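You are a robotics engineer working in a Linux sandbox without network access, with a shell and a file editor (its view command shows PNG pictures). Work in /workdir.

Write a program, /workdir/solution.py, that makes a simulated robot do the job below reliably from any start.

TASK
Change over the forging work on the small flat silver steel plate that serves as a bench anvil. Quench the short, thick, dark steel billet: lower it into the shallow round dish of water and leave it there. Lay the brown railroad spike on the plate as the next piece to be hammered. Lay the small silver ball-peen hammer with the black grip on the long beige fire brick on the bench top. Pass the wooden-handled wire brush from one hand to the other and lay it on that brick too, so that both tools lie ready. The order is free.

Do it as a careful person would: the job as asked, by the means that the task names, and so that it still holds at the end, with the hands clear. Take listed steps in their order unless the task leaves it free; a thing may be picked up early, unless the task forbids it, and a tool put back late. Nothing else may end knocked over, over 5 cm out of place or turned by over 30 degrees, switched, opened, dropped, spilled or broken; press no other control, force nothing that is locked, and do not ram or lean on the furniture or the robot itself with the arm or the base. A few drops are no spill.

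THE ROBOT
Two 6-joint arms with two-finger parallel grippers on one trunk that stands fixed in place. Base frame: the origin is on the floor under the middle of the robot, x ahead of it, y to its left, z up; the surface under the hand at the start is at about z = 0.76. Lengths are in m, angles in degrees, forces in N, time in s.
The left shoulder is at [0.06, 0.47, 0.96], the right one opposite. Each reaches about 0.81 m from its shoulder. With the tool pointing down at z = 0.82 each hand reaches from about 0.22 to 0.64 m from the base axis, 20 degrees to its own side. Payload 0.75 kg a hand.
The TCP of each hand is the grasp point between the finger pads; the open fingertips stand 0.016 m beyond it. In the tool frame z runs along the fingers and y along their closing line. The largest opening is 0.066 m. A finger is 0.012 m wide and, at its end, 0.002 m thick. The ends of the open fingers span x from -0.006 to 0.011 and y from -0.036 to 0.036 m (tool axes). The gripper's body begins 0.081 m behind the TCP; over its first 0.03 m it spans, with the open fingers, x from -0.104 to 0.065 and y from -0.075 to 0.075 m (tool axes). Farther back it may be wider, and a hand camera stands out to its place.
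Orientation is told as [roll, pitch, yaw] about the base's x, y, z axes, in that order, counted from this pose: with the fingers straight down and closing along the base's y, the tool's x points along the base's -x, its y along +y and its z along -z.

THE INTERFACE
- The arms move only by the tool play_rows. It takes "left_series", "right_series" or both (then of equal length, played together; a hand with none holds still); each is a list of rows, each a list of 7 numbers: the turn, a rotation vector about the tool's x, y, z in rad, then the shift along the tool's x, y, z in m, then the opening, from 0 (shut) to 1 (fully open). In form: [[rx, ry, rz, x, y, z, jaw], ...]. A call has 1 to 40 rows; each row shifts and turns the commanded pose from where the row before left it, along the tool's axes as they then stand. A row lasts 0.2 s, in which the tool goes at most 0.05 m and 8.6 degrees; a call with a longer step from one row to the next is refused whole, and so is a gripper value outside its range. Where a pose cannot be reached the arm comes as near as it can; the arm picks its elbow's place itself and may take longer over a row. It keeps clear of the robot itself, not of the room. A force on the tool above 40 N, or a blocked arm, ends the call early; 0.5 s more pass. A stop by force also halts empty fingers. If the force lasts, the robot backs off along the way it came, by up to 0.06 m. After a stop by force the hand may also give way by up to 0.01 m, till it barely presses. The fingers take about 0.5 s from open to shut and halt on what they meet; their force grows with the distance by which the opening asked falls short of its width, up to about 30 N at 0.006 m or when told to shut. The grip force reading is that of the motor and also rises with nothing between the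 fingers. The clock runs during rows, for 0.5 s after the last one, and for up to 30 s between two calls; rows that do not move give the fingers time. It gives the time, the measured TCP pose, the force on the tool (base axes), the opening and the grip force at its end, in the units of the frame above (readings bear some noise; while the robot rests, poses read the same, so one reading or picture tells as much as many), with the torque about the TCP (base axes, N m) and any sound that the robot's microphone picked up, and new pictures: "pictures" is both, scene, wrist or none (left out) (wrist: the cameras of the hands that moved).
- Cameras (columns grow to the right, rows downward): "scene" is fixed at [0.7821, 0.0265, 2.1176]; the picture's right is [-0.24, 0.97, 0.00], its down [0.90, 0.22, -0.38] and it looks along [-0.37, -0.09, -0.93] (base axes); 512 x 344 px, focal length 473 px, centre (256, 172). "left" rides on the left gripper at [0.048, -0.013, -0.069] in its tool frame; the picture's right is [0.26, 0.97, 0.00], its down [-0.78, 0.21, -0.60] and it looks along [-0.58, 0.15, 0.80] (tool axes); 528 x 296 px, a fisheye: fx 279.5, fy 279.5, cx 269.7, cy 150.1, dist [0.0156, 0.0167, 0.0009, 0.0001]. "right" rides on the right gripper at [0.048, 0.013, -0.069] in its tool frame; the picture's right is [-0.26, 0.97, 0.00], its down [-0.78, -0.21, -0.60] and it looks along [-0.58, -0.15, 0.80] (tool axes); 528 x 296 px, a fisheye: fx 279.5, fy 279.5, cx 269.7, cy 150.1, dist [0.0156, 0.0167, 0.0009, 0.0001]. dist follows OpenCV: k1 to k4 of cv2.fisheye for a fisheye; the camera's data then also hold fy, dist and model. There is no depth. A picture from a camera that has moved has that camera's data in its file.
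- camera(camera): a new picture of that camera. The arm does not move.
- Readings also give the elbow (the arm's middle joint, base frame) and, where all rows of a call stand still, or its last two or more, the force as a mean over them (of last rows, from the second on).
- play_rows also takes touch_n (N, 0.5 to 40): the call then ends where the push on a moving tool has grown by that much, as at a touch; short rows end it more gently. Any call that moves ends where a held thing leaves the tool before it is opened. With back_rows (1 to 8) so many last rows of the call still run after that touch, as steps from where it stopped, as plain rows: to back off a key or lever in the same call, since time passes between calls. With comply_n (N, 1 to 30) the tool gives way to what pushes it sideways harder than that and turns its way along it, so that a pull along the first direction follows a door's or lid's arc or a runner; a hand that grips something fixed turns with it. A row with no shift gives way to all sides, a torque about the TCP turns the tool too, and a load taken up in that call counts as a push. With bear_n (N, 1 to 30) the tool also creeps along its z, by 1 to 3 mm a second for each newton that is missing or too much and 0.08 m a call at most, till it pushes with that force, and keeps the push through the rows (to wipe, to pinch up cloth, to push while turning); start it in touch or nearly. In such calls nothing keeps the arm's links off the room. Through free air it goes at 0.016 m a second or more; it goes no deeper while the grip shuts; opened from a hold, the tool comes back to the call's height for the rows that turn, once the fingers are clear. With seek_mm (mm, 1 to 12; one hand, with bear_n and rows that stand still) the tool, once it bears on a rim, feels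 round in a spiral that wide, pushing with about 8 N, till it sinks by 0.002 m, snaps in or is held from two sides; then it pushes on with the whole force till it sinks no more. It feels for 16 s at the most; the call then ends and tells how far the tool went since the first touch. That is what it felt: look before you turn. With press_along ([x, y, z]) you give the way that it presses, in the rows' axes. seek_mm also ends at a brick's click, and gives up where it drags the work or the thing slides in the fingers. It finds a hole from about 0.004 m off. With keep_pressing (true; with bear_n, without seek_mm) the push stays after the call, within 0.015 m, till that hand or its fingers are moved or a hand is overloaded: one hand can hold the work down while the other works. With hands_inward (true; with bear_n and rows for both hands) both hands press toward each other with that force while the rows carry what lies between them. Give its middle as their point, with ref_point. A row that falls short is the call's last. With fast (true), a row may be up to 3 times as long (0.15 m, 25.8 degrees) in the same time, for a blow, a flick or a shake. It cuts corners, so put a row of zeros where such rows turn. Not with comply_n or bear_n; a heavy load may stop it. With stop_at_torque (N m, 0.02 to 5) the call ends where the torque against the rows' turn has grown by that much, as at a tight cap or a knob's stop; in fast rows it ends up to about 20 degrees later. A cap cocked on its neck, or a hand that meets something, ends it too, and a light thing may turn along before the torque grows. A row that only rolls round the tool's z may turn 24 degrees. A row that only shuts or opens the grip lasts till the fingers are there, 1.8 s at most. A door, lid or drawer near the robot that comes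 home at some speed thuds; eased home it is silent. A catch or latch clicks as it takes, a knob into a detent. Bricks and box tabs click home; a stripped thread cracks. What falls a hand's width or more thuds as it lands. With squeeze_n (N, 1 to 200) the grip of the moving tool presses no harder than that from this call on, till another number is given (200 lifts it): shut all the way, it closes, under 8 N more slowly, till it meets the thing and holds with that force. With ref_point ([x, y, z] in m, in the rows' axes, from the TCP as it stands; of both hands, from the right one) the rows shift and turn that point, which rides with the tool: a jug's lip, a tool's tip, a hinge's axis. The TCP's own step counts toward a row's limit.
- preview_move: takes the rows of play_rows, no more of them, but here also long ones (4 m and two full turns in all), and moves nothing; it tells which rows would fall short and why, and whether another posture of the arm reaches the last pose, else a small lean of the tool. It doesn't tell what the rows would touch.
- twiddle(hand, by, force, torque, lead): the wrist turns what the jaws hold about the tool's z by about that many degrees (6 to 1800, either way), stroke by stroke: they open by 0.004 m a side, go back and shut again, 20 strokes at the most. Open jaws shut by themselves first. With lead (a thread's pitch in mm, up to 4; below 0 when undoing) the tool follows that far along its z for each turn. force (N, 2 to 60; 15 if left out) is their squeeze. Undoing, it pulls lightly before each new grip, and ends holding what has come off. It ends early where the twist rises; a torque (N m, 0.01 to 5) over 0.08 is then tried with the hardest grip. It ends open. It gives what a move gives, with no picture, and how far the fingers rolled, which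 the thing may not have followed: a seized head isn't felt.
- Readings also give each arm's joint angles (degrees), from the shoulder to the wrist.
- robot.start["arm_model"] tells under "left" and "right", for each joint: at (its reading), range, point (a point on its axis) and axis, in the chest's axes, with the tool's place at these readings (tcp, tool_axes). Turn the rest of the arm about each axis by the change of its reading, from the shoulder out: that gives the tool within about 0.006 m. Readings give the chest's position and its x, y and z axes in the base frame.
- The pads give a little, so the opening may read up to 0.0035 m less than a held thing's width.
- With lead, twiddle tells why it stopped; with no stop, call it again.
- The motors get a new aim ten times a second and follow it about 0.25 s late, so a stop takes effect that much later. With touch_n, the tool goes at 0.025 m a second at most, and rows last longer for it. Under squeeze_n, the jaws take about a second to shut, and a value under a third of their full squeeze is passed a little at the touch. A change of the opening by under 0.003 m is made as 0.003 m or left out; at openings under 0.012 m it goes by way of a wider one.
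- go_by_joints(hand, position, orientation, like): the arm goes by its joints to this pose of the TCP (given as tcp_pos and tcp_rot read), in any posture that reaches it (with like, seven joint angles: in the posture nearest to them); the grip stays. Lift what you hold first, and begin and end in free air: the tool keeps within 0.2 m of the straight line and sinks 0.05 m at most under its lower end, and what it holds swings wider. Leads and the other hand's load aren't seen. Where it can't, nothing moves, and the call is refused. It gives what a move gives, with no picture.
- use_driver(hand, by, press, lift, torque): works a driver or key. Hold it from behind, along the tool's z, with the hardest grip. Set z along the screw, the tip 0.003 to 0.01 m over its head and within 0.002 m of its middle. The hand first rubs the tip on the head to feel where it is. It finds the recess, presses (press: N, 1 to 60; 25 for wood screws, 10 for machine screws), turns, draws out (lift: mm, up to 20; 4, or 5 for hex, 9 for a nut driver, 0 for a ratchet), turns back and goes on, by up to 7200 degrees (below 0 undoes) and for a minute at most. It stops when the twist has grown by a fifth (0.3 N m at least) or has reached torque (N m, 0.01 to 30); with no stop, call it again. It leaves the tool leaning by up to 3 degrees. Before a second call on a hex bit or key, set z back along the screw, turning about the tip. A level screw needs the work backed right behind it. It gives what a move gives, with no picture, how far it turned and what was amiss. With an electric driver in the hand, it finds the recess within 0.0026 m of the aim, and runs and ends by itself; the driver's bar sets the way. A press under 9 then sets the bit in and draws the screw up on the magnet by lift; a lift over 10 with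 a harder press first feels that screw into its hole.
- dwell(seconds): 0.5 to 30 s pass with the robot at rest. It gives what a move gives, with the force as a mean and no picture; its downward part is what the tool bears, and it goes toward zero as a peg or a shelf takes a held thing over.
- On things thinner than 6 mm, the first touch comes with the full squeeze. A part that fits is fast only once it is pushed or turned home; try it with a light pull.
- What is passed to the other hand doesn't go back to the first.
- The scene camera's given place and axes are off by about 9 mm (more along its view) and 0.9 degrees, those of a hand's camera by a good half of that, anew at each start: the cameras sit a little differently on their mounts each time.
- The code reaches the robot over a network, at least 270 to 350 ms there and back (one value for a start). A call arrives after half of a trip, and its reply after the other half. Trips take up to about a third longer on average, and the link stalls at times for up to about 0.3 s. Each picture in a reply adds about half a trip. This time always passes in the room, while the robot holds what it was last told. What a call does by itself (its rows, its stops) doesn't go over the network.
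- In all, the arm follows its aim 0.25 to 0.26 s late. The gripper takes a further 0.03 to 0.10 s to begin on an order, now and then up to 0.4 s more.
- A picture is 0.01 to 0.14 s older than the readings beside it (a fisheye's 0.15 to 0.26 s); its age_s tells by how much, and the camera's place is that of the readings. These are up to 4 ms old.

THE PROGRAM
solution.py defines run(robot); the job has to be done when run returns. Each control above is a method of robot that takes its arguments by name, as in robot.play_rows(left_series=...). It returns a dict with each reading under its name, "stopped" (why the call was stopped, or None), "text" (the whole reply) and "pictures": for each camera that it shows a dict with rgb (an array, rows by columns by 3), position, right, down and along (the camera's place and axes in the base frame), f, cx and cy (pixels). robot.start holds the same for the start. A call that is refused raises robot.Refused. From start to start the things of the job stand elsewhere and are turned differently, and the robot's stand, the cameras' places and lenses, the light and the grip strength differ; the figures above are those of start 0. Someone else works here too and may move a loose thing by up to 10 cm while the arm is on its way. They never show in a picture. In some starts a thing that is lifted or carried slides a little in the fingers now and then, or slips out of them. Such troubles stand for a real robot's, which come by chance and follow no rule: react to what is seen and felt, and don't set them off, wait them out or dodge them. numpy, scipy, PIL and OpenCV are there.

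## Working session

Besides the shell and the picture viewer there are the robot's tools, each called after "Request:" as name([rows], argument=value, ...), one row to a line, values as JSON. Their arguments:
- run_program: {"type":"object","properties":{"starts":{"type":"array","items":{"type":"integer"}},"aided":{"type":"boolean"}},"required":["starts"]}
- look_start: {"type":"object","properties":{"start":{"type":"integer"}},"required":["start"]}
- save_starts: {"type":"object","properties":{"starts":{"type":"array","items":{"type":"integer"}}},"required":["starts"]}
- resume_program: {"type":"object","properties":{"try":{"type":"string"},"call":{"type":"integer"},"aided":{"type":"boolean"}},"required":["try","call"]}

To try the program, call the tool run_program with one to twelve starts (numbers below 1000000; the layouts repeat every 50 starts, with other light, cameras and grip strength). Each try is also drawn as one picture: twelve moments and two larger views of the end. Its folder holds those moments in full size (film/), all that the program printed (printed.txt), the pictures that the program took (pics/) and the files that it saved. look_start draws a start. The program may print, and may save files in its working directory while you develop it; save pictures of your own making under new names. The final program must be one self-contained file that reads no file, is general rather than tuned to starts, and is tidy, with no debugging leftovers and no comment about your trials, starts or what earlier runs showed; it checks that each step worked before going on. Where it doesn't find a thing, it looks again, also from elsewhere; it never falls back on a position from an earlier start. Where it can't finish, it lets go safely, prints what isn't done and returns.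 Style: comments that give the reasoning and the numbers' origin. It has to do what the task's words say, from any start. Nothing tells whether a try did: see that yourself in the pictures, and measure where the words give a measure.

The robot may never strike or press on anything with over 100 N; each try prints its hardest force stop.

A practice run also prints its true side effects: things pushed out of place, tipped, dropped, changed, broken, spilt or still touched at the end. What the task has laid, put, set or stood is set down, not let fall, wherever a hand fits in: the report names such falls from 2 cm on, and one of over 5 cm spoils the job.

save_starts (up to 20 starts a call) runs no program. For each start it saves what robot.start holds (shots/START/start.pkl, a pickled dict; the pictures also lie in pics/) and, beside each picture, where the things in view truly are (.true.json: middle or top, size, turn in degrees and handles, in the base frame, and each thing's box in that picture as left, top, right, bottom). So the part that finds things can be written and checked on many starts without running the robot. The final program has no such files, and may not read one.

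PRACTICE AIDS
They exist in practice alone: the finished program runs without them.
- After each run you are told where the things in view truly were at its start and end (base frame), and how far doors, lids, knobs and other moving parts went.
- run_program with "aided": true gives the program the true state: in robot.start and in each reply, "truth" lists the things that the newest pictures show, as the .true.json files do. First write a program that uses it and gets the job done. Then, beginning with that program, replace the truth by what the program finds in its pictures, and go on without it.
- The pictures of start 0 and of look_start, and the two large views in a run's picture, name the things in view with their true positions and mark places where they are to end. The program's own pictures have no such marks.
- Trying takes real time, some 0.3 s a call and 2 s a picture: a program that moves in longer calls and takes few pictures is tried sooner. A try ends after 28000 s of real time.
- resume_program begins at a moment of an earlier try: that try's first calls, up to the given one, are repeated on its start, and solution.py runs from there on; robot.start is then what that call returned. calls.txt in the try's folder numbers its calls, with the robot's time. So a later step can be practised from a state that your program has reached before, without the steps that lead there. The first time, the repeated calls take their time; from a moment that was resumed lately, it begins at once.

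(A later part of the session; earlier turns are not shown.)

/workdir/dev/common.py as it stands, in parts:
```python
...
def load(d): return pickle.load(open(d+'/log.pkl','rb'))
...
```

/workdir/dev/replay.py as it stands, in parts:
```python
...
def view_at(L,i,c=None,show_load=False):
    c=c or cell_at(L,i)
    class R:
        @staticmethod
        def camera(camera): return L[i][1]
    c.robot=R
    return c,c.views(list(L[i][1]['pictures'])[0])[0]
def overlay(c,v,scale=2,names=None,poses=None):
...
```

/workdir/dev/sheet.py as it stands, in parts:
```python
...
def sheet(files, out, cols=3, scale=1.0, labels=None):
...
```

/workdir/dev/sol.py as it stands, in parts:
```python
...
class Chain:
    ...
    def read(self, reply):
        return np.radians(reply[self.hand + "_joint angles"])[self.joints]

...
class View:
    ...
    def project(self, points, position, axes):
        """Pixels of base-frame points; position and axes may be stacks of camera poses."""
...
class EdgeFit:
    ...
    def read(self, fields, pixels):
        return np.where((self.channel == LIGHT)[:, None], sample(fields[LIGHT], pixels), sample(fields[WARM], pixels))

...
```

Request:
run_program(starts=[0,3,6,10,11,14,18,22,24,26,28,33], aided=true)

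```text
start 0: the program ran to its end; ended at 890 s after 368 calls; force stops 1, the hardest at 40 N; side effects: ball-peen hammer was let fall 3 cm into its place; picture: runs/021_start0/film.png
truly, at the start (base frame, m): steel billet middle [0.42, -0.08, 0.779], turned -90.0 degrees; flux dish middle [0.414, 0.101, 0.781], turned 93.0 degrees; railroad spike middle [0.337, -0.101, 0.768], turned -90.0 degrees; steel plate middle [0.42, -0.08, 0.764], turned -90.0 degrees; ball-peen hammer middle [0.31, -0.394, 0.77], turned -90.0 degrees; large fire brick middle [0.5, -0.327, 0.792], turned -124.0 degrees; wire brush middle [0.293, 0.181, 0.78], turned 96.0 degrees; left bench drawer middle [0.378, 0.36, 0.644], slid to 0.0 (shut 0.0, open 0.33); pipe wrench middle [0.728, 0.065, 0.773], turned -90.0 degrees
truly, at the end (base frame, m): flux dish middle [0.415, 0.099, 0.781], turned 93.0 degrees; railroad spike middle [0.435, -0.072, 0.776], turned -90.0 degrees; steel plate middle [0.427, -0.079, 0.764], turned -88.0 degrees; ball-peen hammer middle [0.404, -0.356, 0.823], turned -114.0 degrees; large fire brick middle [0.5, -0.327, 0.792], turned -124.0 degrees; wire brush middle [0.364, -0.206, 0.774], turned 93.0 degrees; steel lid middle [0.305, 0.575, 1.113], turned -90.0 degrees; oil quench can middle [0.305, 0.575, 0.93], turned -80.0 degrees
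truly, parts that move: left bench drawer slides from 0 (shut) to 330 (open) mm: 0 at the start, 0 to 0 on the way, 0 at the end; right bench drawer slides from 0 (shut) to 330 (open) mm: 0 at the start, 0 to 0 on the way, 0 at the end; wrench jaw slides from -12 (shut) to 30 (open) mm: -0 at the start, -0 to -0 on the way, -0 at the end; wrench nut turns from -1080 (shut) to 2700 (open) degrees: -0 at the start, -0 to -0 on the way, -0 at the end; igniter button slides from 0 (shut) to 8 (open) mm: -0 at the start, -0 to -0 on the way, -0 at the end; gas cock turns from 0 (shut) to 90 (open) degrees: -0 at the start, -0 to -0 on the way, -0 at the end; box jaw tongs rein turns from -7 (shut) to 28 (open) degrees: -0.1 at the start, -0.1 to -0.1 on the way, -0.1 at the end; forge door turns from 0 (shut) to 100 (open) degrees: 0 at the start, 0 to 0 on the way, 0 at the end
Trouble: the hammer has slipped out of the right hand.
Trouble: no way was found to take the hammer to the brick.
Trouble: the brush has slipped out of the right hand.
Trouble: the fingers haven't closed on the brush.
Trouble: no way was found to take the spike to the plate.
Trouble: no way was found to take the spike to the plate.
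Trouble: no way was found to take the hammer to the brick.
Trouble: no way was found to take the hammer to the brick.
Trouble: the fingers haven't closed on the brush.
Trouble: the fingers haven't closed on the brush.
Trouble: no way was found to take the hammer to the brick.
Trouble: no way was found to take the hammer to the brick.
Trouble: the fingers haven't closed on the brush.
Trouble: the fingers haven't closed on the brush.
Trouble: no way was found to take the hammer to the brick.
Trouble: the fingers haven't closed on the brush.
Not done: the hammer isn't seen to lie on the brick.
Not done: the brush isn't seen to lie on the brick.

start 3: the program ran to its end; ended at 383 s after 183 calls; force stops 0; side effects: none; picture: runs/021_start3/film.png
truly, at the start (base frame, m): steel billet middle [0.42, 0.07, 0.779], turned -90.0 degrees; flux dish middle [0.485, 0.315, 0.781], turned -179.0 degrees; railroad spike middle [0.321, 0.059, 0.768], turned 91.0 degrees; steel plate middle [0.42, 0.07, 0.764], turned -90.0 degrees; ball-peen hammer middle [0.31, -0.244, 0.77], turned -90.0 degrees; large fire brick middle [0.52, -0.283, 0.792], turned -66.0 degrees; wire brush middle [0.27, 0.2, 0.78], turned -90.0 degrees; right bench drawer middle [0.378, -0.27, 0.644], slid to 0.0 (shut 0.0, open 0.33)
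truly, at the end (base frame, m): flux dish middle [0.487, 0.314, 0.781], turned -180.0 degrees; railroad spike middle [0.416, 0.06, 0.776], turned 90.0 degrees; steel plate middle [0.42, 0.07, 0.764], turned -90.0 degrees; ball-peen hammer middle [0.508, -0.329, 0.833], turned -66.0 degrees; large fire brick middle [0.52, -0.283, 0.792], turned -66.0 degrees; wire brush middle [0.548, -0.246, 0.844], turned -67.0 degrees
truly, parts that move: right bench drawer slides from 0 (shut) to 330 (open) mm: 0 at the start, 0 to 0 on the way, 0 at the end; wrench jaw slides from -12 (shut) to 30 (open) mm: -0 at the start, -0 to -0 on the way, -0 at the end; wrench nut turns from -1080 (shut) to 2700 (open) degrees: -0 at the start, -0 to -0 on the way, -0 at the end; left bench drawer slides from 0 (shut) to 330 (open) mm: 0 at the start, 0 to 0 on the way, 0 at the end; grinding wheel turns from 0 (shut) to 360 (open) degrees: 0 at the start, 0 to 0 on the way, 0 at the end; grinder switch turns from -22 (shut) to 22 (open) degrees: -22 at the start, -22 to -22 on the way, -22 at the end; box jaw tongs rein turns from -7 (shut) to 28 (open) degrees: -0.1 at the start, -0.1 to -0.1 on the way, -0.1 at the end; forge door turns from 0 (shut) to 100 (open) degrees: 0 at the start, 0 to 0 on the way, 0 at the end
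Trouble: the hammer has slipped out of the right hand.
Trouble: the spike has slipped out of the left hand.

start 6: the program ran to its end; ended at 372 s after 162 calls; force stops 7, the hardest at 40 N; side effects: steel billet was let fall 2 cm into its place; picture: runs/021_start6/film.png
truly, at the start (base frame, m): steel billet middle [0.42, 0.07, 0.779], turned -90.0 degrees; flux dish middle [0.527, 0.237, 0.781], turned 78.0 degrees; railroad spike middle [0.323, 0.109, 0.768], turned 93.0 degrees; steel plate middle [0.42, 0.07, 0.764], turned -90.0 degrees; ball-peen hammer middle [0.31, -0.244, 0.77], turned -90.0 degrees; large fire brick middle [0.545, -0.207, 0.792], turned 141.0 degrees; wire brush middle [0.27, 0.2, 0.78], turned -90.0 degrees; pipe wrench middle [0.728, 0.215, 0.773], turned -90.0 degrees; right bench drawer middle [0.378, -0.27, 0.644], slid to 0.0 (shut 0.0, open 0.33); left bench drawer middle [0.378, 0.51, 0.644], slid to 0.0 (shut 0.0, open 0.33)
truly, at the end (base frame, m): steel billet middle [0.396, 0.071, 0.779], turned -83.0 degrees; flux dish middle [0.527, 0.237, 0.781], turned 78.0 degrees; railroad spike middle [0.432, 0.057, 0.776], turned 91.0 degrees; steel plate middle [0.418, 0.07, 0.764], turned -90.0 degrees; ball-peen hammer middle [0.554, -0.252, 0.833], turned -39.0 degrees; large fire brick middle [0.545, -0.207, 0.792], turned 141.0 degrees; wire brush middle [0.552, -0.166, 0.844], turned -39.0 degrees
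truly, parts that move: right bench drawer slides from 0 (shut) to 330 (open) mm: 0 at the start, 0 to 0 on the way, 0 at the end; left bench drawer slides from 0 (shut) to 330 (open) mm: 0 at the start, 0 to 0 on the way, 0 at the end; wrench jaw slides from -12 (shut) to 30 (open) mm: -0 at the start, -0 to -0 on the way, -0 at the end; wrench nut turns from -1080 (shut) to 2700 (open) degrees: -0 at the start, -0 to -0 on the way, -0 at the end; box jaw tongs rein turns from -7 (shut) to 28 (open) degrees: -0.1 at the start, -0.1 to -0.1 on the way, -0.1 at the end
Trouble: the billet has slipped out of the left hand.
Trouble: no way was found to take the billet to the dish.
Trouble: the spike has slipped out of the left hand.
Trouble: no way was found to take the billet to the dish.
Trouble: no way was found to take the billet to the dish.
Trouble: no way was found to take the billet to the dish.
Trouble: no way was found to take the billet to the dish.
Trouble: no way was found to take the billet to the dish.
Not done: the billet isn't seen to lie on the dish.

start 10: the program ran to its end; ended at 370 s after 176 calls; force stops 0; side effects: ball peen was dropped, not set down; ball-peen hammer was let fall 9 cm into its place; picture: runs/021_start10/film.png
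truly, at the start (base frame, m): steel billet middle [0.42, 0.02, 0.779], turned -90.0 degrees; flux dish middle [0.57, 0.174, 0.781], turned -172.0 degrees; railroad spike middle [0.337, -0.001, 0.768], turned -90.0 degrees; steel plate middle [0.42, 0.02, 0.764], turned -90.0 degrees; ball-peen hammer middle [0.31, -0.294, 0.77], turned -90.0 degrees; large fire brick middle [0.508, -0.28, 0.792], turned 126.0 degrees; wire brush middle [0.26, 0.064, 0.78], turned -92.0 degrees
truly, at the end (base frame, m): flux dish middle [0.57, 0.174, 0.781], turned -172.0 degrees; railroad spike middle [0.429, 0.022, 0.776], turned -90.0 degrees; steel plate middle [0.42, 0.02, 0.764], turned -90.0 degrees; ball-peen hammer middle [0.382, -0.294, 0.77], turned -77.0 degrees; large fire brick middle [0.508, -0.28, 0.792], turned 126.0 degrees; wire brush middle [0.478, -0.27, 0.844], turned -54.0 degrees
truly, parts that move: right bench drawer slides from 0 (shut) to 330 (open) mm: 0 at the start, 0 to 0 on the way, 0 at the end; wrench jaw slides from -12 (shut) to 30 (open) mm: -0 at the start, -0 to -0 on the way, -0 at the end; wrench nut turns from -1080 (shut) to 2700 (open) degrees: -0 at the start, -0 to -0 on the way, -0 at the end; grinder switch turns from -22 (shut) to 22 (open) degrees: -22 at the start, -22 to -22 on the way, -22 at the end; grinding wheel turns from 0 (shut) to 360 (open) degrees: 0 at the start, 0 to 0 on the way, 0 at the end; box jaw tongs rein turns from -7 (shut) to 28 (open) degrees: -0.1 at the start, -0.1 to -0.1 on the way, -0.1 at the end; left bench drawer slides from 0 (shut) to 330 (open) mm: 0 at the start, 0 to 0 on the way, 0 at the end
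Trouble: the hammer has slipped out of the right hand.
Trouble: no way was found to take the hammer to the brick.
Trouble: the fingers don't get round the brush.
Trouble: the billet has slipped out of the left hand.
Trouble: no way was found to take the hammer to the brick.
Trouble: no way was found to take the hammer to the brick.
Trouble: no way was found to take the hammer to the brick.
Trouble: no way was found to take the hammer to the brick.
Trouble: no way was found to take the hammer to the brick.
Not done: the hammer isn't seen to lie on the brick.

start 11: the program ran to its end; ended at 337 s after 152 calls; force stops 0; side effects: ball peen was dropped, not set down; ball-peen hammer was let fall 9 cm into its place; picture: runs/021_start11/film.png
truly, at the start (base frame, m): steel billet middle [0.42, 0.07, 0.779], turned -90.0 degrees; flux dish middle [0.536, 0.312, 0.781], turned -27.0 degrees; railroad spike middle [0.339, 0.103, 0.768], turned -90.0 degrees; steel plate middle [0.42, 0.07, 0.764], turned -90.0 degrees; ball-peen hammer middle [0.31, -0.244, 0.77], turned -90.0 degrees; large fire brick middle [0.519, -0.263, 0.792], turned -30.0 degrees; wire brush middle [0.264, 0.117, 0.78], turned -91.0 degrees; right bench drawer middle [0.378, -0.27, 0.644], slid to 0.0 (shut 0.0, open 0.33)
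truly, at the end (base frame, m): flux dish middle [0.537, 0.312, 0.781], turned -27.0 degrees; railroad spike middle [0.431, 0.071, 0.776], turned -90.0 degrees; steel plate middle [0.42, 0.07, 0.764], turned -90.0 degrees; ball-peen hammer middle [0.366, -0.221, 0.77], turned -117.0 degrees; large fire brick middle [0.519, -0.263, 0.792], turned -30.0 degrees; wire brush middle [0.53, -0.291, 0.844], turned 150.0 degrees
truly, parts that move: right bench drawer slides from 0 (shut) to 330 (open) mm: 0 at the start, 0 to 0 on the way, 0 at the end; wrench jaw slides from -12 (shut) to 30 (open) mm: -0 at the start, -0 to -0 on the way, -0 at the end; wrench nut turns from -1080 (shut) to 2700 (open) degrees: -0 at the start, -0 to -0 on the way, -0 at the end; left bench drawer slides from 0 (shut) to 330 (open) mm: 0 at the start, 0 to 0 on the way, 0 at the end; box jaw tongs rein turns from -7 (shut) to 28 (open) degrees: -0.1 at the start, -0.1 to -0.1 on the way, -0.1 at the end; forge door turns from 0 (shut) to 100 (open) degrees: 0 at the start, 0 to 0 on the way, 0 at the end
Trouble: the hammer has slipped out of the right hand.
Trouble: no way was found to take the hammer to the brick.
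Trouble: the brush has slipped out of the right hand.
Trouble: no way was found to take the hammer to the brick.
Trouble: no way was found to take the hammer to the brick.
Trouble: no way was found to take the hammer to the brick.
Trouble: no way was found to take the hammer to the brick.
Trouble: no way was found to take the hammer to the brick.
Not done: the hammer isn't seen to lie on the brick.

start 14: the program ran to its end; ended at 521 s after 235 calls; force stops 14, the hardest at 46 N; side effects: none; picture: runs/021_start14/film.png
truly, at the start (base frame, m): steel billet middle [0.42, 0.02, 0.779], turned -90.0 degrees; flux dish middle [0.542, 0.074, 0.781], turned -88.0 degrees; railroad spike middle [0.337, -0.001, 0.768], turned -90.0 degrees; steel plate middle [0.42, 0.02, 0.764], turned -90.0 degrees; ball-peen hammer middle [0.31, -0.294, 0.77], turned -90.0 degrees; large fire brick middle [0.553, -0.191, 0.792], turned -87.0 degrees; wire brush middle [0.361, 0.241, 0.78], turned 57.0 degrees; right bench drawer middle [0.378, -0.32, 0.644], slid to 0.0 (shut 0.0, open 0.33)
truly, at the end (base frame, m): steel billet middle [0.371, -0.017, 0.777], turned -27.0 degrees; flux dish middle [0.542, 0.074, 0.781], turned -88.0 degrees; railroad spike middle [0.441, 0.019, 0.776], turned -93.0 degrees; steel plate middle [0.421, 0.018, 0.764], turned -90.0 degrees; ball-peen hammer middle [0.524, -0.219, 0.833], turned -87.0 degrees; large fire brick middle [0.553, -0.191, 0.792], turned -87.0 degrees; wire brush middle [0.585, -0.165, 0.844], turned -87.0 degrees
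truly, parts that move: right bench drawer slides from 0 (shut) to 330 (open) mm: 0 at the start, 0 to 0 on the way, 0 at the end; wrench jaw slides from -12 (shut) to 30 (open) mm: -0 at the start, -0 to -0 on the way, -0 at the end; wrench nut turns from -1080 (shut) to 2700 (open) degrees: -0 at the start, -0 to -0 on the way, -0 at the end; box jaw tongs rein turns from -7 (shut) to 28 (open) degrees: -0.1 at the start, -0.1 to -0.1 on the way, -0.1 at the end; left bench drawer slides from 0 (shut) to 330 (open) mm: 0 at the start, 0 to 0 on the way, 0 at the end; igniter button slides from 0 (shut) to 8 (open) mm: -0 at the start, -0 to -0 on the way, -0 at the end
Trouble: the hammer has slipped out of the right hand.
Trouble: the billet has slipped out of the left hand.
Trouble: no way was found to take the billet to the dish.
Trouble: the spike doesn't come to rest on the plate.
Trouble: the left hand is held up.
Trouble: the left hand is held up.
Trouble: no way was found to take the billet to the dish.
Trouble: no way was found to take the billet to the dish.
Trouble: no way was found to take the billet to the dish.
Trouble: no way was found to take the billet to the dish.
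Trouble: no way was found to take the billet to the dish.
Not done: the billet isn't seen to lie on the dish.

start 18: the program ran to its end; ended at 812 s after 283 calls; force stops 0; side effects: billet was dropped, not set down; steel billet was let fall 7 cm into its place; picture: runs/021_start18/film.png
truly, at the start (base frame, m): steel billet middle [0.42, 0.02, 0.779], turned -90.0 degrees; flux dish middle [0.465, 0.171, 0.781], turned 11.0 degrees; railroad spike middle [0.284, 0.041, 0.768], turned 60.0 degrees; steel plate middle [0.42, 0.02, 0.764], turned -90.0 degrees; ball-peen hammer middle [0.31, -0.294, 0.77], turned -90.0 degrees; large fire brick middle [0.472, -0.244, 0.792], turned -71.0 degrees; wire brush middle [0.283, 0.282, 0.78], turned 63.0 degrees; pipe wrench middle [0.728, 0.165, 0.773], turned -90.0 degrees
truly, at the end (base frame, m): 
truly, parts that move: right bench drawer slides from 0 (shut) to 330 (open) mm: 0 at the start, 0 to 0 on the way, 0 at the end; wrench jaw slides from -12 (shut) to 30 (open) mm: -0 at the start, -0 to -0 on the way, -0 at the end; wrench nut turns from -1080 (shut) to 2700 (open) degrees: -0 at the start, -0 to -0 on the way, -0 at the end; left bench drawer slides from 0 (shut) to 330 (open) mm: 0 at the start, 0 to 0 on the way, 0 at the end; igniter button slides from 0 (shut) to 8 (open) mm: -0 at the start, -0 to -0 on the way, -0 at the end; box jaw tongs rein turns from -7 (shut) to 28 (open) degrees: -0.1 at the start, -0.1 to -0.1 on the way, -0.1 at the end
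Trouble: the brush has slipped out of the right hand.
Trouble: the billet has slipped out of the left hand.
Trouble: no way was found to take the billet to the dish.
Trouble: no way was found to take the billet to the dish.
Trouble: no way was found to take the billet to the dish.
Trouble: no way was found to take the billet to the dish.
Trouble: no way was found to take the billet to the dish.
Trouble: no way was found to take the billet to the dish.
Not done: the brush isn't seen to lie on the brick.
Not done: the billet isn't seen to lie on the dish.

start 22: the program ran to its end; ended at 394 s after 182 calls; force stops 0; side effects: none; picture: runs/021_start22/film.png
truly, at the start (base frame, m): steel billet middle [0.42, -0.03, 0.779], turned -90.0 degrees; flux dish middle [0.516, 0.134, 0.781], turned -150.0 degrees; railroad spike middle [0.343, -0.04, 0.768], turned -95.0 degrees; steel plate middle [0.42, -0.03, 0.764], turned -90.0 degrees; ball-peen hammer middle [0.31, -0.344, 0.77], turned -90.0 degrees; large fire brick middle [0.528, -0.285, 0.792], turned -41.0 degrees; wire brush middle [0.288, 0.214, 0.78], turned 76.0 degrees; right bench drawer middle [0.378, -0.37, 0.644], slid to 0.0 (shut 0.0, open 0.33); pipe wrench middle [0.728, 0.115, 0.773], turned -90.0 degrees; hand file middle [0.715, -0.378, 0.769], turned -91.0 degrees
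truly, at the end (base frame, m): steel billet middle [0.518, 0.131, 0.775], turned -75.0 degrees; flux dish middle [0.519, 0.131, 0.781], turned -150.0 degrees; railroad spike middle [0.434, -0.02, 0.776], turned -91.0 degrees; steel plate middle [0.42, -0.03, 0.764], turned -90.0 degrees; ball-peen hammer middle [0.576, -0.271, 0.833], turned -39.0 degrees; large fire brick middle [0.528, -0.285, 0.792], turned -41.0 degrees; wire brush middle [0.527, -0.322, 0.844], turned 139.0 degrees
truly, parts that move: right bench drawer slides from 0 (shut) to 330 (open) mm: 0 at the start, 0 to 0 on the way, 0 at the end; wrench jaw slides from -12 (shut) to 30 (open) mm: -0 at the start, -0 to -0 on the way, -0 at the end; wrench nut turns from -1080 (shut) to 2700 (open) degrees: -0 at the start, -0 to -0 on the way, -0 at the end; box jaw tongs rein turns from -7 (shut) to 28 (open) degrees: -0.1 at the start, -0.1 to -0.1 on the way, -0.1 at the end; left bench drawer slides from 0 (shut) to 330 (open) mm: 0 at the start, 0 to 0 on the way, 0 at the end; igniter button slides from 0 (shut) to 8 (open) mm: -0 at the start, -0 to -0 on the way, -0 at the end
Trouble: the hammer has slipped out of the right hand.

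start 24: the program ran to its end; ended at 364 s after 173 calls; force stops 0; side effects: none; picture: runs/021_start24/film.png
truly, at the start (base frame, m): steel billet middle [0.42, 0.07, 0.779], turned -90.0 degrees; flux dish middle [0.428, 0.371, 0.781], turned 30.0 degrees; railroad spike middle [0.292, -0.011, 0.768], turned -37.0 degrees; steel plate middle [0.42, 0.07, 0.764], turned -90.0 degrees; ball-peen hammer middle [0.31, -0.244, 0.77], turned -90.0 degrees; large fire brick middle [0.521, -0.277, 0.792], turned -147.0 degrees; wire brush middle [0.299, 0.271, 0.78], turned 90.0 degrees; steel lid middle [0.305, 0.725, 1.113], turned -90.0 degrees; oil quench can middle [0.305, 0.725, 0.93], turned -80.0 degrees
truly, at the end (base frame, m): flux dish middle [0.429, 0.367, 0.781], turned 31.0 degrees; railroad spike middle [0.429, 0.072, 0.776], turned -90.0 degrees; steel plate middle [0.419, 0.07, 0.764], turned -90.0 degrees; ball-peen hammer middle [0.486, -0.261, 0.833], turned -148.0 degrees; large fire brick middle [0.521, -0.277, 0.792], turned -147.0 degrees; wire brush middle [0.531, -0.31, 0.844], turned 26.0 degrees
truly, parts that move: right bench drawer slides from 0 (shut) to 330 (open) mm: 0 at the start, 0 to 0 on the way, 0 at the end; wrench jaw slides from -12 (shut) to 30 (open) mm: -0 at the start, -0 to -0 on the way, -0 at the end; wrench nut turns from -1080 (shut) to 2700 (open) degrees: -0 at the start, -0 to -0 on the way, -0 at the end; left bench drawer slides from 0 (shut) to 330 (open) mm: 0 at the start, 0 to 0 on the way, 0 at the end; grinding wheel turns from 0 (shut) to 360 (open) degrees: 0 at the start, 0 to 0 on the way, 0 at the end; box jaw tongs rein turns from -7 (shut) to 28 (open) degrees: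 -0.1 at the start, -0.1 to -0.1 on the way, -0.1 at the end; forge door turns from 0 (shut) to 100 (open) degrees: 0 at the start, 0 to 0 on the way, 0 at the end
Trouble: the hammer has slipped out of the right hand.
Trouble: the billet has slipped out of the left hand.

start 26: the program ran to its end; ended at 436 s after 203 calls; force stops 0; side effects: none; picture: runs/021_start26/film.png
truly, at the start (base frame, m): steel billet middle [0.42, -0.03, 0.779], turned -90.0 degrees; flux dish middle [0.456, 0.129, 0.781], turned 158.0 degrees; railroad spike middle [0.3, -0.13, 0.768], turned 9.0 degrees; steel plate middle [0.42, -0.03, 0.764], turned -90.0 degrees; ball-peen hammer middle [0.31, -0.344, 0.77], turned -90.0 degrees; large fire brick middle [0.446, -0.362, 0.792], turned -89.0 degrees; wire brush middle [0.305, 0.164, 0.78], turned -80.0 degrees; right bench drawer middle [0.378, -0.37, 0.644], slid to 0.0 (shut 0.0, open 0.33)
truly, at the end (base frame, m): steel billet middle [0.46, 0.126, 0.775], turned -75.0 degrees; flux dish middle [0.459, 0.126, 0.781], turned 158.0 degrees; railroad spike middle [0.416, -0.031, 0.776], turned 89.0 degrees; steel plate middle [0.42, -0.03, 0.764], turned -90.0 degrees; ball-peen hammer middle [0.413, -0.391, 0.833], turned -90.0 degrees; large fire brick middle [0.446, -0.362, 0.792], turned -89.0 degrees; wire brush middle [0.483, -0.335, 0.838], turned -89.0 degrees
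truly, parts that move: right bench drawer slides from 0 (shut) to 330 (open) mm: 0 at the start, 0 to 0 on the way, 0 at the end; wrench jaw slides from -12 (shut) to 30 (open) mm: -0 at the start, -0 to -0 on the way, -0 at the end; wrench nut turns from -1080 (shut) to 2700 (open) degrees: -0 at the start, -0 to -0 on the way, -0 at the end; left bench drawer slides from 0 (shut) to 330 (open) mm: 0 at the start, 0 to 0 on the way, 0 at the end; box jaw tongs rein turns from -7 (shut) to 28 (open) degrees: -0.1 at the start, -0.1 to -0.1 on the way, -0.1 at the end
Trouble: the hammer has slipped out of the right hand.
Trouble: the brush has slipped out of the right hand.

start 28: the program ran to its end; ended at 372 s after 169 calls; force stops 0; side effects: none; picture: runs/021_start28/film.png
truly, at the start (base frame, m): steel billet middle [0.42, 0.02, 0.779], turned -90.0 degrees; flux dish middle [0.45, 0.233, 0.781], turned 0.0 degrees; railroad spike middle [0.336, -0.041, 0.768], turned -102.0 degrees; steel plate middle [0.42, 0.02, 0.764], turned -90.0 degrees; ball-peen hammer middle [0.31, -0.294, 0.77], turned -90.0 degrees; large fire brick middle [0.511, -0.333, 0.792], turned 116.0 degrees; wire brush middle [0.314, 0.193, 0.78], turned -88.0 degrees
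truly, at the end (base frame, m): flux dish middle [0.452, 0.231, 0.781], turned 0.0 degrees; railroad spike middle [0.434, 0.019, 0.776], turned -89.0 degrees; steel plate middle [0.42, 0.02, 0.764], turned -90.0 degrees; ball-peen hammer middle [0.501, -0.368, 0.833], turned -66.0 degrees; large fire brick middle [0.511, -0.333, 0.792], turned 116.0 degrees; wire brush middle [0.542, -0.295, 0.838], turned -63.0 degrees
truly, parts that move: right bench drawer slides from 0 (shut) to 330 (open) mm: 0 at the start, 0 to 0 on the way, 0 at the end; wrench jaw slides from -12 (shut) to 30 (open) mm: -0 at the start, -0 to -0 on the way, -0 at the end; wrench nut turns from -1080 (shut) to 2700 (open) degrees: -0 at the start, -0 to -0 on the way, -0 at the end; left bench drawer slides from 0 (shut) to 330 (open) mm: 0 at the start, 0 to 0 on the way, 0 at the end; box jaw tongs rein turns from -7 (shut) to 28 (open) degrees: -0.1 at the start, -0.1 to -0.1 on the way, -0.1 at the end; grinding wheel turns from 0 (shut) to 360 (open) degrees: 0 at the start, 0 to 0 on the way, 0 at the end
Trouble: the brush has slipped out of the right hand.

start 33: the program ran to its end; ended at 935 s after 326 calls; force stops 0; side effects: brush on the floor; brush was dropped, not set down; picture: runs/021_start33/film.png
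truly, at the start (base frame, m): steel billet middle [0.42, 0.02, 0.779], turned -90.0 degrees; flux dish middle [0.511, 0.202, 0.781], turned 44.0 degrees; railroad spike middle [0.334, -0.003, 0.768], turned 104.0 degrees; steel plate middle [0.42, 0.02, 0.764], turned -90.0 degrees; ball-peen hammer middle [0.31, -0.294, 0.77], turned -90.0 degrees; large fire brick middle [0.513, -0.27, 0.792], turned 84.0 degrees; wire brush middle [0.249, 0.192, 0.78], turned 88.0 degrees
truly, at the end (base frame, m): flux dish middle [0.513, 0.2, 0.781], turned 45.0 degrees; railroad spike middle [0.416, 0.011, 0.776], turned 90.0 degrees; steel plate middle [0.42, 0.02, 0.764], turned -90.0 degrees; ball-peen hammer middle [0.479, -0.289, 0.833], turned -97.0 degrees; large fire brick middle [0.513, -0.27, 0.792], turned 84.0 degrees
truly, parts that move: right bench drawer slides from 0 (shut) to 330 (open) mm: 0 at the start, 0 to 0 on the way, 0 at the end; wrench jaw slides from -12 (shut) to 30 (open) mm: -0 at the start, -0 to -0 on the way, -0 at the end; wrench nut turns from -1080 (shut) to 2700 (open) degrees: -0 at the start, -0 to -0 on the way, -0 at the end; box jaw tongs rein turns from -7 (shut) to 28 (open) degrees: -0.1 at the start, -0.1 to -0.1 on the way, -0.1 at the end; left bench drawer slides from 0 (shut) to 330 (open) mm: 0 at the start, 0 to 0 on the way, 0 at the end; igniter button slides from 0 (shut) to 8 (open) mm: -0 at the start, -0 to -0 on the way, -0 at the end; forge door turns from 0 (shut) to 100 (open) degrees: 0 at the start, 0 to 0 on the way, 0 at the end; gas cock turns from 0 (shut) to 90 (open) degrees: -0 at the start, -0 to -0 on the way, -0 at the end
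Trouble: the brush has slipped out of the right hand.
Trouble: the brush isn't to be seen.
Trouble: the spike has slipped out of the left hand.
Trouble: the brush isn't to be seen.
Trouble: the brush isn't to be seen.
Trouble: the brush isn't to be seen.
Trouble: the brush isn't to be seen.
Trouble: the brush isn't to be seen.
Not done: the brush isn't seen to lie on the brick.
```

```bash
cd /workdir/dev && cat > tr.sh <<'E'
#!/bin/bash
# tr.sh RUN from-pattern n : compact trace
awk -v p="$2" '$0~p{f=1} f' ../runs/$1/trace.txt | grep -v "best_pick\|best_pass\|    held\|> survey" | sed 's/(the readings are from.*//; s/; the commanded.*//' | cut -c1-170 | head -${3:-20}
E
chmod +x tr.sh; for s in 0 6 10 11 14 18; do echo == $s; ./tr.sh 021_start$s "FORCED DROP" 14; done; python3 - <<'E'
from replay import *
ims=[];lab=[]
for s in (0,6,10,11,14,18):
    L=load(f'../runs/021_start{s}')
    tr=open(f'../runs/021_start{s}/trace.txt').read().split('\n')
    i0=int([l for l in tr if 'no way' in l][0].split()[0])
    i=[i for i,(m,q) in enumerate(L) if i>i0 and 'scene' in (q.get('pictures') or {})][0]
    c,v=view_at(L,i); im=overlay(c,v,4); q=v.project(np.array([[.45,0,.76]]),v.position,v.axes)[0]*4; x,y=map(int,q)
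    ims.append(im[max(y-330,0):y+330,max(x-620,0):x+620]); lab.append(f'{s}:{i}')
sheet(ims,'a.png',cols=2,scale=.65,labels=lab)
E
```

```text
== 0
 24 t62 FORCED DROP hammer [417 -357 850 68 1 -0]
 26 t65 PRINT Trouble: the hammer has slipped out of the right hand.
 30 t0   search hammer (scene) False last 0.18
 30 t0 > look_for hammer (0.33,0.36)
 38 t0   search hammer (left) True shape0 [238 300 760 92 0 0] last 0.24
 38 t0 > transfer hammer
 38 t0 PRINT Trouble: no way was found to take the hammer to the brick.
 40 t0   still hammer (scene) True found 0.16 rival 0.18 share 1.00 [238 300 760 92 0 0] [240 356 760 92 -0 0]
 40 t0 > transfer brush
 40 t0   choose brush -> (Way(4.8,left,[85 0 37 180 30 0],[360 -127 806 90 -0 0]),None)
 46 t0 > grasp left brush [85 0 37 180 30 0]
 48 t119 > hand_over left
 64 t162 > deliver right
 67 t168 FORCED DROP brush [402 -169 859 83 1 0]
== 6
 97 t241 FORCED DROP billet [410 80 789 -91 -3 -3]
 99 t244 PRINT Trouble: the billet has slipped out of the left hand.
103 t0   search billet (scene) True shape0 [224 384 760 90 0 0] last 0.39
103 t0 > transfer billet
103 t0 PRINT Trouble: no way was found to take the billet to the dish.
104 t0 > transfer spike
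104 t0   choose spike -> (Way(0.0,left,[10 0 19 180 10 0],[419 66 768 90 -0 0]),None)
110 t0 > grasp left spike [10 0 19 180 10 0]
112 t270 > deliver left
115 t276 FORCED DROP spike [350 96 806 91 -1 -1]
117 t280 PRINT Trouble: the spike has slipped out of the left hand.
123 t0   search spike (scene) True shape0 [347 99 760 92 0 0] last 0.12
123 t0 > transfer spike
123 t0   choose spike -> (Way(0.0,left,[10 0 19 180 10 0],[419 66 768 90 -0 0]),None)
== 10
 23 t58 FORCED DROP hammer [390 -295 859 102 1 -2]
 24 t60 SOUND thud
 25 t62 PRINT Trouble: the hammer has slipped out of the right hand.
 29 t0   search hammer (scene) True shape0 [398 -294 760 102 0 0] last 0.41
 29 t0 > transfer hammer
 29 t0 PRINT Trouble: no way was found to take the hammer to the brick.
 30 t0 > transfer brush
 30 t0   choose brush -> (Way(1.1,left,[15 0 37 0 35 0],[360 7 806 -90 -0 0]),None)
 42 t0 > grasp left brush [15 0 37 0 35 0]
 46 t110 PRINT Trouble: the fingers don't get round the brush.
 52 t0 > transfer brush
 52 t0   choose brush -> (Way(1.2,left,[15 0 37 0 35 0],[360 7 806 -90 -0 0]),None)
 58 t0 > grasp left brush [15 0 37 0 35 0]
 60 t136 > hand_over left
== 11
 29 t74 FORCED DROP hammer [360 -235 856 59 2 -1]
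 31 t78 PRINT Trouble: the hammer has slipped out of the right hand.
 35 t0   search hammer (scene) True shape0 [376 -230 760 62 0 0] last 0.44
 35 t0 > transfer hammer
 35 t0 PRINT Trouble: no way was found to take the hammer to the brick.
 36 t0 > transfer brush
 36 t0   choose brush -> (Way(1.8,left,[15 0 37 0 35 0],[360 7 814 -90 -0 0]),None)
 48 t0 > grasp left brush [15 0 37 0 35 0]
 50 t122 > hand_over left
 65 t157 > deliver right
 66 t160 FORCED DROP brush [356 3 844 -90 2 -2]
 67 t161 SOUND thud
 68 t163 PRINT Trouble: the brush has slipped out of the right hand.
 72 t0   search brush (scene) True shape0 [359 -5 760 -90 0 0] last 0.19
== 14
 21 t58 FORCED DROP hammer [455 -246 855 92 1 -1]
 22 t60 SOUND thud
 23 t62 PRINT Trouble: the hammer has slipped out of the right hand.
 27 t0   search hammer (scene) True shape0 [452 -246 760 92 0 0] last 0.40
 27 t0 > transfer hammer
 27 t0   choose hammer -> (Way(6.4,right,[54 0 20 0 20 0],[532 -225 824 93 -0 0]),None)
 35 t0 > grasp right hammer [54 0 20 0 20 0]
 37 t97 > deliver right
 42 t0 > set_down right [532 -225 824 93 0 0] brick
 48 t116   land 0.846 -> 0.000766
 52 t0 > transfer brush
 52 t0   choose brush -> (Way(3.8,left,[85 0 37 0 -26 0],[360 -67 806 90 -0 0]),None)
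 64 t0   still brush (left) False found 0.00 rival 0.10 share 0.27 [360 243 760 57 -0 0] [338 331 760 52 -0 0]
 68 t0   still brush (scene) False found -0.00 rival 0.76 share 1.00 [360 243 760 57 -0 0] [347 338 760 52 -0 0]
== 18
 75 t187 FORCED DROP brush [352 -14 850 90 -3 2]
 77 t191 PRINT Trouble: the brush has slipped out of the right hand.
 81 t0   search brush (scene) True shape0 [360 -6 760 87 0 0] last 0.21
 81 t0 > transfer brush
 81 t0   choose brush -> (Way(1.8,right,[37 0 37 0 20 0],[507 -254 824 103 -0 0]),None)
 87 t0   still brush (right) False found 0.04 rival 0.04 share 0.46 [361 -7 760 88 0 -0] [359 95 760 90 0 -0]
 91 t0   choose brush -> (Way(1.8,right,[37 0 37 0 20 0],[507 -254 824 103 -0 0]),None)
 98 t238 > grasp right brush [37 0 37 0 20 0]
101 t243 > deliver right
106 t0 > set_down right [507 -254 824 103 0 0] brick
112 t265   land 0.861 -> 0.000673
116 t0   still brush (scene) False found 0.22 rival 0.30 share 1.00 [510 -251 824 103 0 0] [530 -222 824 110 -0 0]
116 t0   search brush (scene) False last 0.22
116 t0 > look_for brush [510 -251 824 103 0 0]
```

View /workdir/dev/a.png

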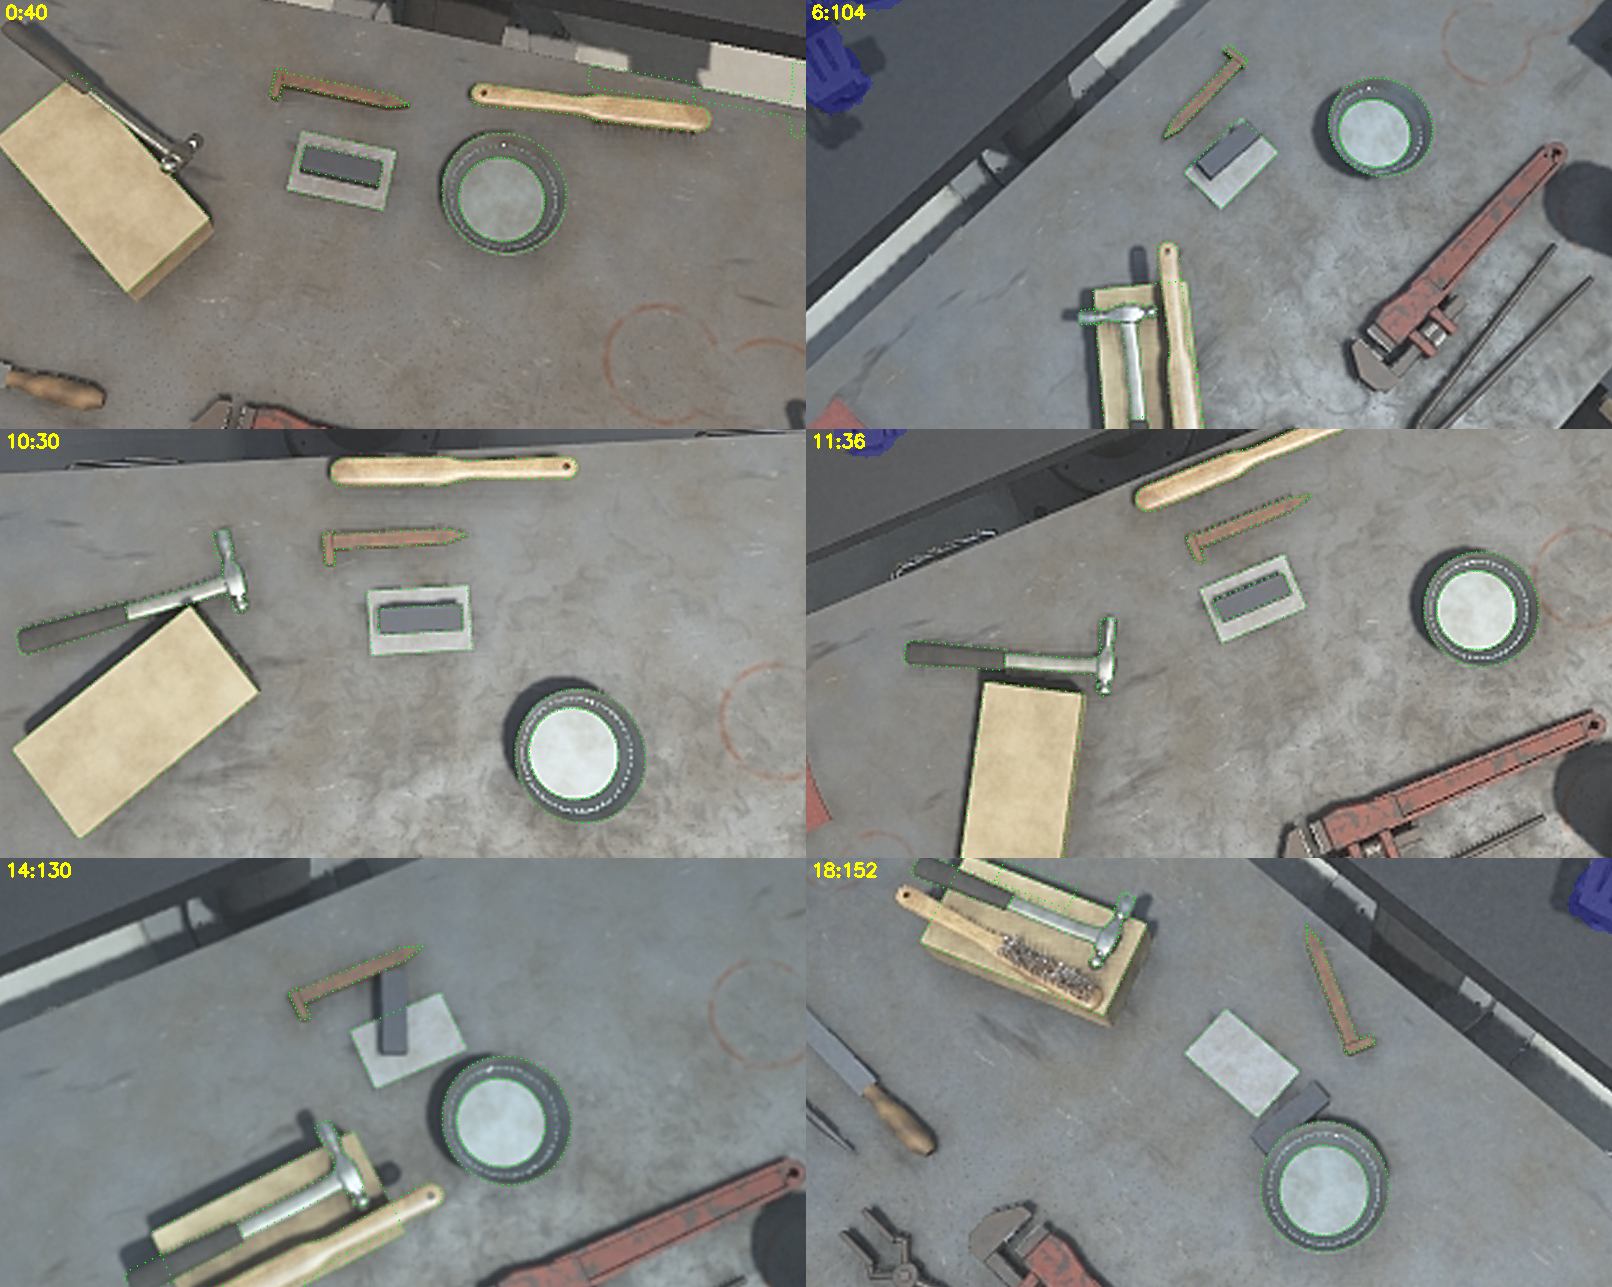

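```bash
cd /workdir && for d in 017_start62 018_start52 019_start52 019_start60; do echo == $d; head -40 runs/$d/printed.txt | cut -c1-170; done; grep -B3 "has slipped" runs/01[2-6]*/trace.txt | cut -c1-200
```

```text
== 017_start62
start 106.1 q [ 10.5 153.7] err [0. 0.] z 792 |F| 8 tau [-1.1  1. ] 
up 107.3 q [  9.2 153.7] err [1.6 0. ] z 793 |F| 14 tau [3.  0.3] 
    0.0293 32.6 ([0.31, 0.307, 0.781], -39.0, 0, [0.76, 0.802])
up 108.6 q [  6.2 153.7] err [1.5 0.1] z 803 |F| 13 tau [ 2.4 -0.4] 
    0.0293 32.2 ([0.309, 0.306, 0.792], -39.0, 1, [0.77, 0.813])
up 110.1 q [  3.4 153.7] err [1.5 0.3] z 813 |F| 12 tau [2.4 0.4] 
    0.0293 32.8 ([0.308, 0.307, 0.8], -39.0, 4, [0.77, 0.831])
up 111.4 q [  0.2 153.7] err [1.1 0.6] z 823 |F| 8 tau [1.6 1. ] 
    0.0304 0.0 ([0.305, 0.31, 0.787], -44.0, 0, [0.766, 0.808])
up 112.8 q [ -0.5 153.6] err [3.  0.9] z 826 |F| 6 tau [0.7 2. ] stopped in row 1 (
    0.0 22.9 ([0.302, 0.305, 0.78], -35.0, 0, [0.76, 0.8])
== 018_start52
35 18 reached [113 0 37 180 35 -0] 0.0296 21.0 [(11, 2), (17, 2), (17, 0), (17, 2), (16, 0)]
35 24 reached [112 0 43 180 35 -0] 0.0299 21.6 [(8, 2), (8, 2), (6, 0), (8, 2), (6, 0)]
35 12 reached [112 0 32 180 35 -0] 0.0279 21.1 [(2, 2), (2, 3), (0, 1), (3, 3), (1, 1)]
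35 6 the fingers haven't closed on the brush
50 18 reached [112 0 35 180 50 0] 0.0292 21.0 [(13, 1), (19, 1), (17, -1), (19, 1), (17, 0)]
50 24 reached [112 0 43 180 50 0] 0.0296 20.7 [(3, 2), (3, 1), (17, 0), (16, 1), (15, 0)]
50 12 the fingers don't get round the brush
50 6 the fingers don't get round the brush
10 18 reached [111 0 36 180 10 0] 0.0279 21.0 [(2, 3), (2, 3), (0, 0), (2, 2), (0, 0)]
10 10 the fingers haven't closed on the brush
10 24 reached [113 0 40 180 10 0] 0.0296 20.6 [(7, 2), (15, 2), (15, 0), (16, 2), (16, 0)]
== 019_start52
35 15 112 miss 1.7 reached [113 0 33 180 35 0] 0.0292 0.0292 21.4 [(12, 2), (18, 2), (17, 0), (18, 2), (17, 0)]
35 12 112 miss 1.4 reached [113 0 31 180 35 0] 0.0279 0.0279 21.4 [(1, 2), (2, 2), (0, 0), (2, 2), (0, 0)]
35 9 112 miss 0.6 reached [112 0 29 180 35 -0] 0.0272 0.0272 21.3 [(1, 2), (2, 2), (0, 1), (2, 2), (1, 1)]
35 6 112 miss 0.8 reached [112 0 26 180 35 -0] 0.0262 0.0262 21.1 [(11, 2), (17, 2), (16, 0), (17, 2), (16, 0)]
35 3 112 miss 2.2 reached [110 0 23 180 35 0] 0.0258 0.0258 20.9 [(11, 2), (16, 3), (15, 1), (16, 3), (15, 1)]
20 15 112 miss 1.6 reached [112 0 33 180 20 0] 0.0275 0.0275 21.4 [(2, 2), (2, 3), (0, 0), (3, 3), (1, 1)]
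20 9 112 miss 1.8 reached [110 0 28 180 20 0] 0.0262 0.0262 20.3 [(10, 2), (17, 2), (16, 0), (17, 2), (16, 0)]
20 3 112 miss 1.4 reached [111 0 23 180 20 -0] 0.0255 0.0252 20.9 [(10, 2), (11, 3), (10, 0), (12, 3), (10, 1)]
45 15 112 miss 2.4 reached [112 0 32 180 45 -0] 0.0275 0.0275 21.0 [(1, 1), (1, 1), (1, -1), (2, 1), (1, -1)]
45 9 112 miss 1.2 reached [112 0 26 180 45 0] 0.0262 0.0265 21.3 [(13, 1), (19, 1), (17, -1), (19, 1), (17, 0)]
45 3 112 miss 2.5 reached [110 0 25 180 45 -0] 0.0418 0.0258 0.0 [(7, 2), (15, 2), (13, 1), (15, 3), (13, 1)]
35 12 5 miss 1.7 reached [4 0 32 180 35 -0] 0.0238 0.0238 20.8 [(2, 2), (2, 2), (1, 0), (2, 2), (1, 0)]
35 6 5 miss 1.7 reached [6 0 24 180 35 0] 0.0231 0.0231 21.0 [(2, 2), (2, 2), (1, 0), (2, 2), (1, 0)]
35 12 -15 miss 1.4 reached [-15 0 32 180 35 -0] 0.0167 0.0167 21.2 [(3, 2), (3, 3), (1, 1), (3, 3), (1, 1)]
35 18 -15 miss 2.0 reached [-14 0 34 180 35 0] 0.0173 0.0173 21.2 [(2, 2), (3, 2), (0, 0), (2, 2), (0, 0)]
== 019_start60
35 15 112 miss 1.9 reached [112 0 33 180 35 -0] 0.0292 0.0292 33.2 [(2, 2), (2, 2), (1, -1), (2, 2), (1, -1)]
35 12 112 miss 1.6 reached [112 0 33 180 35 -0] 0.0292 0.0292 33.2 [(2, 2), (2, 3), (1, 0), (2, 3), (1, 1)]
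35 9 112 miss 10.3 reached [114 0 38 180 35 0] 0.0294 0.0294 33.0 [(2, 3), (2, 3), (1, 1), (2, 3), (1, 0)]
35 6 112 miss 13.8 reached [112 0 40 180 35 0] 0.0294 0.0294 33.3 [(1, 2), (2, 2), (1, 0), (2, 2), (1, 0)]
35 3 112 miss 16.3 reached [112 0 38 180 35 -0] 0.0292 0.0292 32.8 [(2, 3), (2, 3), (1, 0), (2, 3), (1, 0)]
20 15 112 miss 15.2 reached [112 0 48 180 20 -0] 0.0294 0.0294 32.7 [(2, 2), (2, 2), (1, 0), (2, 2), (1, 0)]
20 9 112 miss 14.9 reached [115 0 43 180 19 -0] 0.0294 0.0294 33.0 [(1, 2), (2, 2), (1, 0), (2, 2), (1, 0)]
20 3 112 miss 15.3 reached [112 0 37 180 20 -0] 0.0294 0.0294 33.0 [(2, 2), (2, 2), (1, 0), (2, 2), (1, 0)]
45 15 112 miss 14.3 reached [112 0 49 180 45 0] 0.0294 0.0294 32.6 [(1, 1), (2, 2), (1, -1), (8, 2), (5, -1)]
45 9 112 miss 16.4 reached [111 0 45 180 45 0] 0.0294 0.0294 33.2 [(2, 2), (2, 2), (0, 0), (2, 2), (1, 0)]
45 3 the brush has slipped out of the right hand
35 12 the brush has slipped out of the right hand
35 6 the brush has slipped out of the right hand
35 12 the brush has slipped out of the right hand
35 18 the brush has slipped out of the right hand
runs/012_start4/trace.txt- 73 t144     held left brush [365 85 778 90 2 2] true [0.368, 0.076, 0.819] 89.0 1 [0.797, 0.841] w 0.0294
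runs/012_start4/trace.txt- 74 t147 STOP stopped in row 9 (left hand): the held thing left the tool; the commanded pose is now the measured one
runs/012_start4/trace.txt- 74 t147     held left brush [369 80 798 90 0 0] true [0.41, -0.031, 0.783] 90.0 13 [0.733, 0.833] w 0.0294
runs/012_start4/trace.txt: 74 t147 PRINT Trouble: the brush has slipped out of the left hand.
--
runs/016_start19/trace.txt- 59 t126 > hand_over left right
runs/016_start19/trace.txt- 60 t128 STOP stopped in row 5 (left hand): the held thing left the tool; the commanded pose is now the measured one
runs/016_start19/trace.txt- 60 t128     held left brush [270 97 760 -89 -0 -0] true [0.269, 0.097, 0.78] -90.0 0 [0.76, 0.8] w 0.0275
runs/016_start19/trace.txt: 60 t128 PRINT Trouble: the brush has slipped out of the left hand.
--
runs/016_start31/trace.txt- 48 t104 > hand_over left right
runs/016_start31/trace.txt- 49 t107 STOP stopped in row 6 (left hand): the held thing left the tool; the commanded pose is now the measured one
runs/016_start31/trace.txt- 49 t107     held left brush [256 53 760 89 -0 0] true [0.253, 0.064, 0.78] 90.0 0 [0.76, 0.8] w 0.0293
runs/016_start31/trace.txt: 49 t107 PRINT Trouble: the brush has slipped out of the left hand.
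--
runs/016_start62/trace.txt- 49 t106 > hand_over left right
runs/016_start62/trace.txt- 50 t109 STOP stopped in row 7 (left hand): the held thing left the tool; the commanded pose is now the measured one
runs/016_start62/trace.txt- 50 t109     held left brush [315 306 760 -40 -0 -0] true [0.312, 0.328, 0.774] -42.0 83 [0.757, 0.792] w 0.0293
runs/016_start62/trace.txt: 50 t109 PRINT Trouble: the brush has slipped out of the left hand.
```

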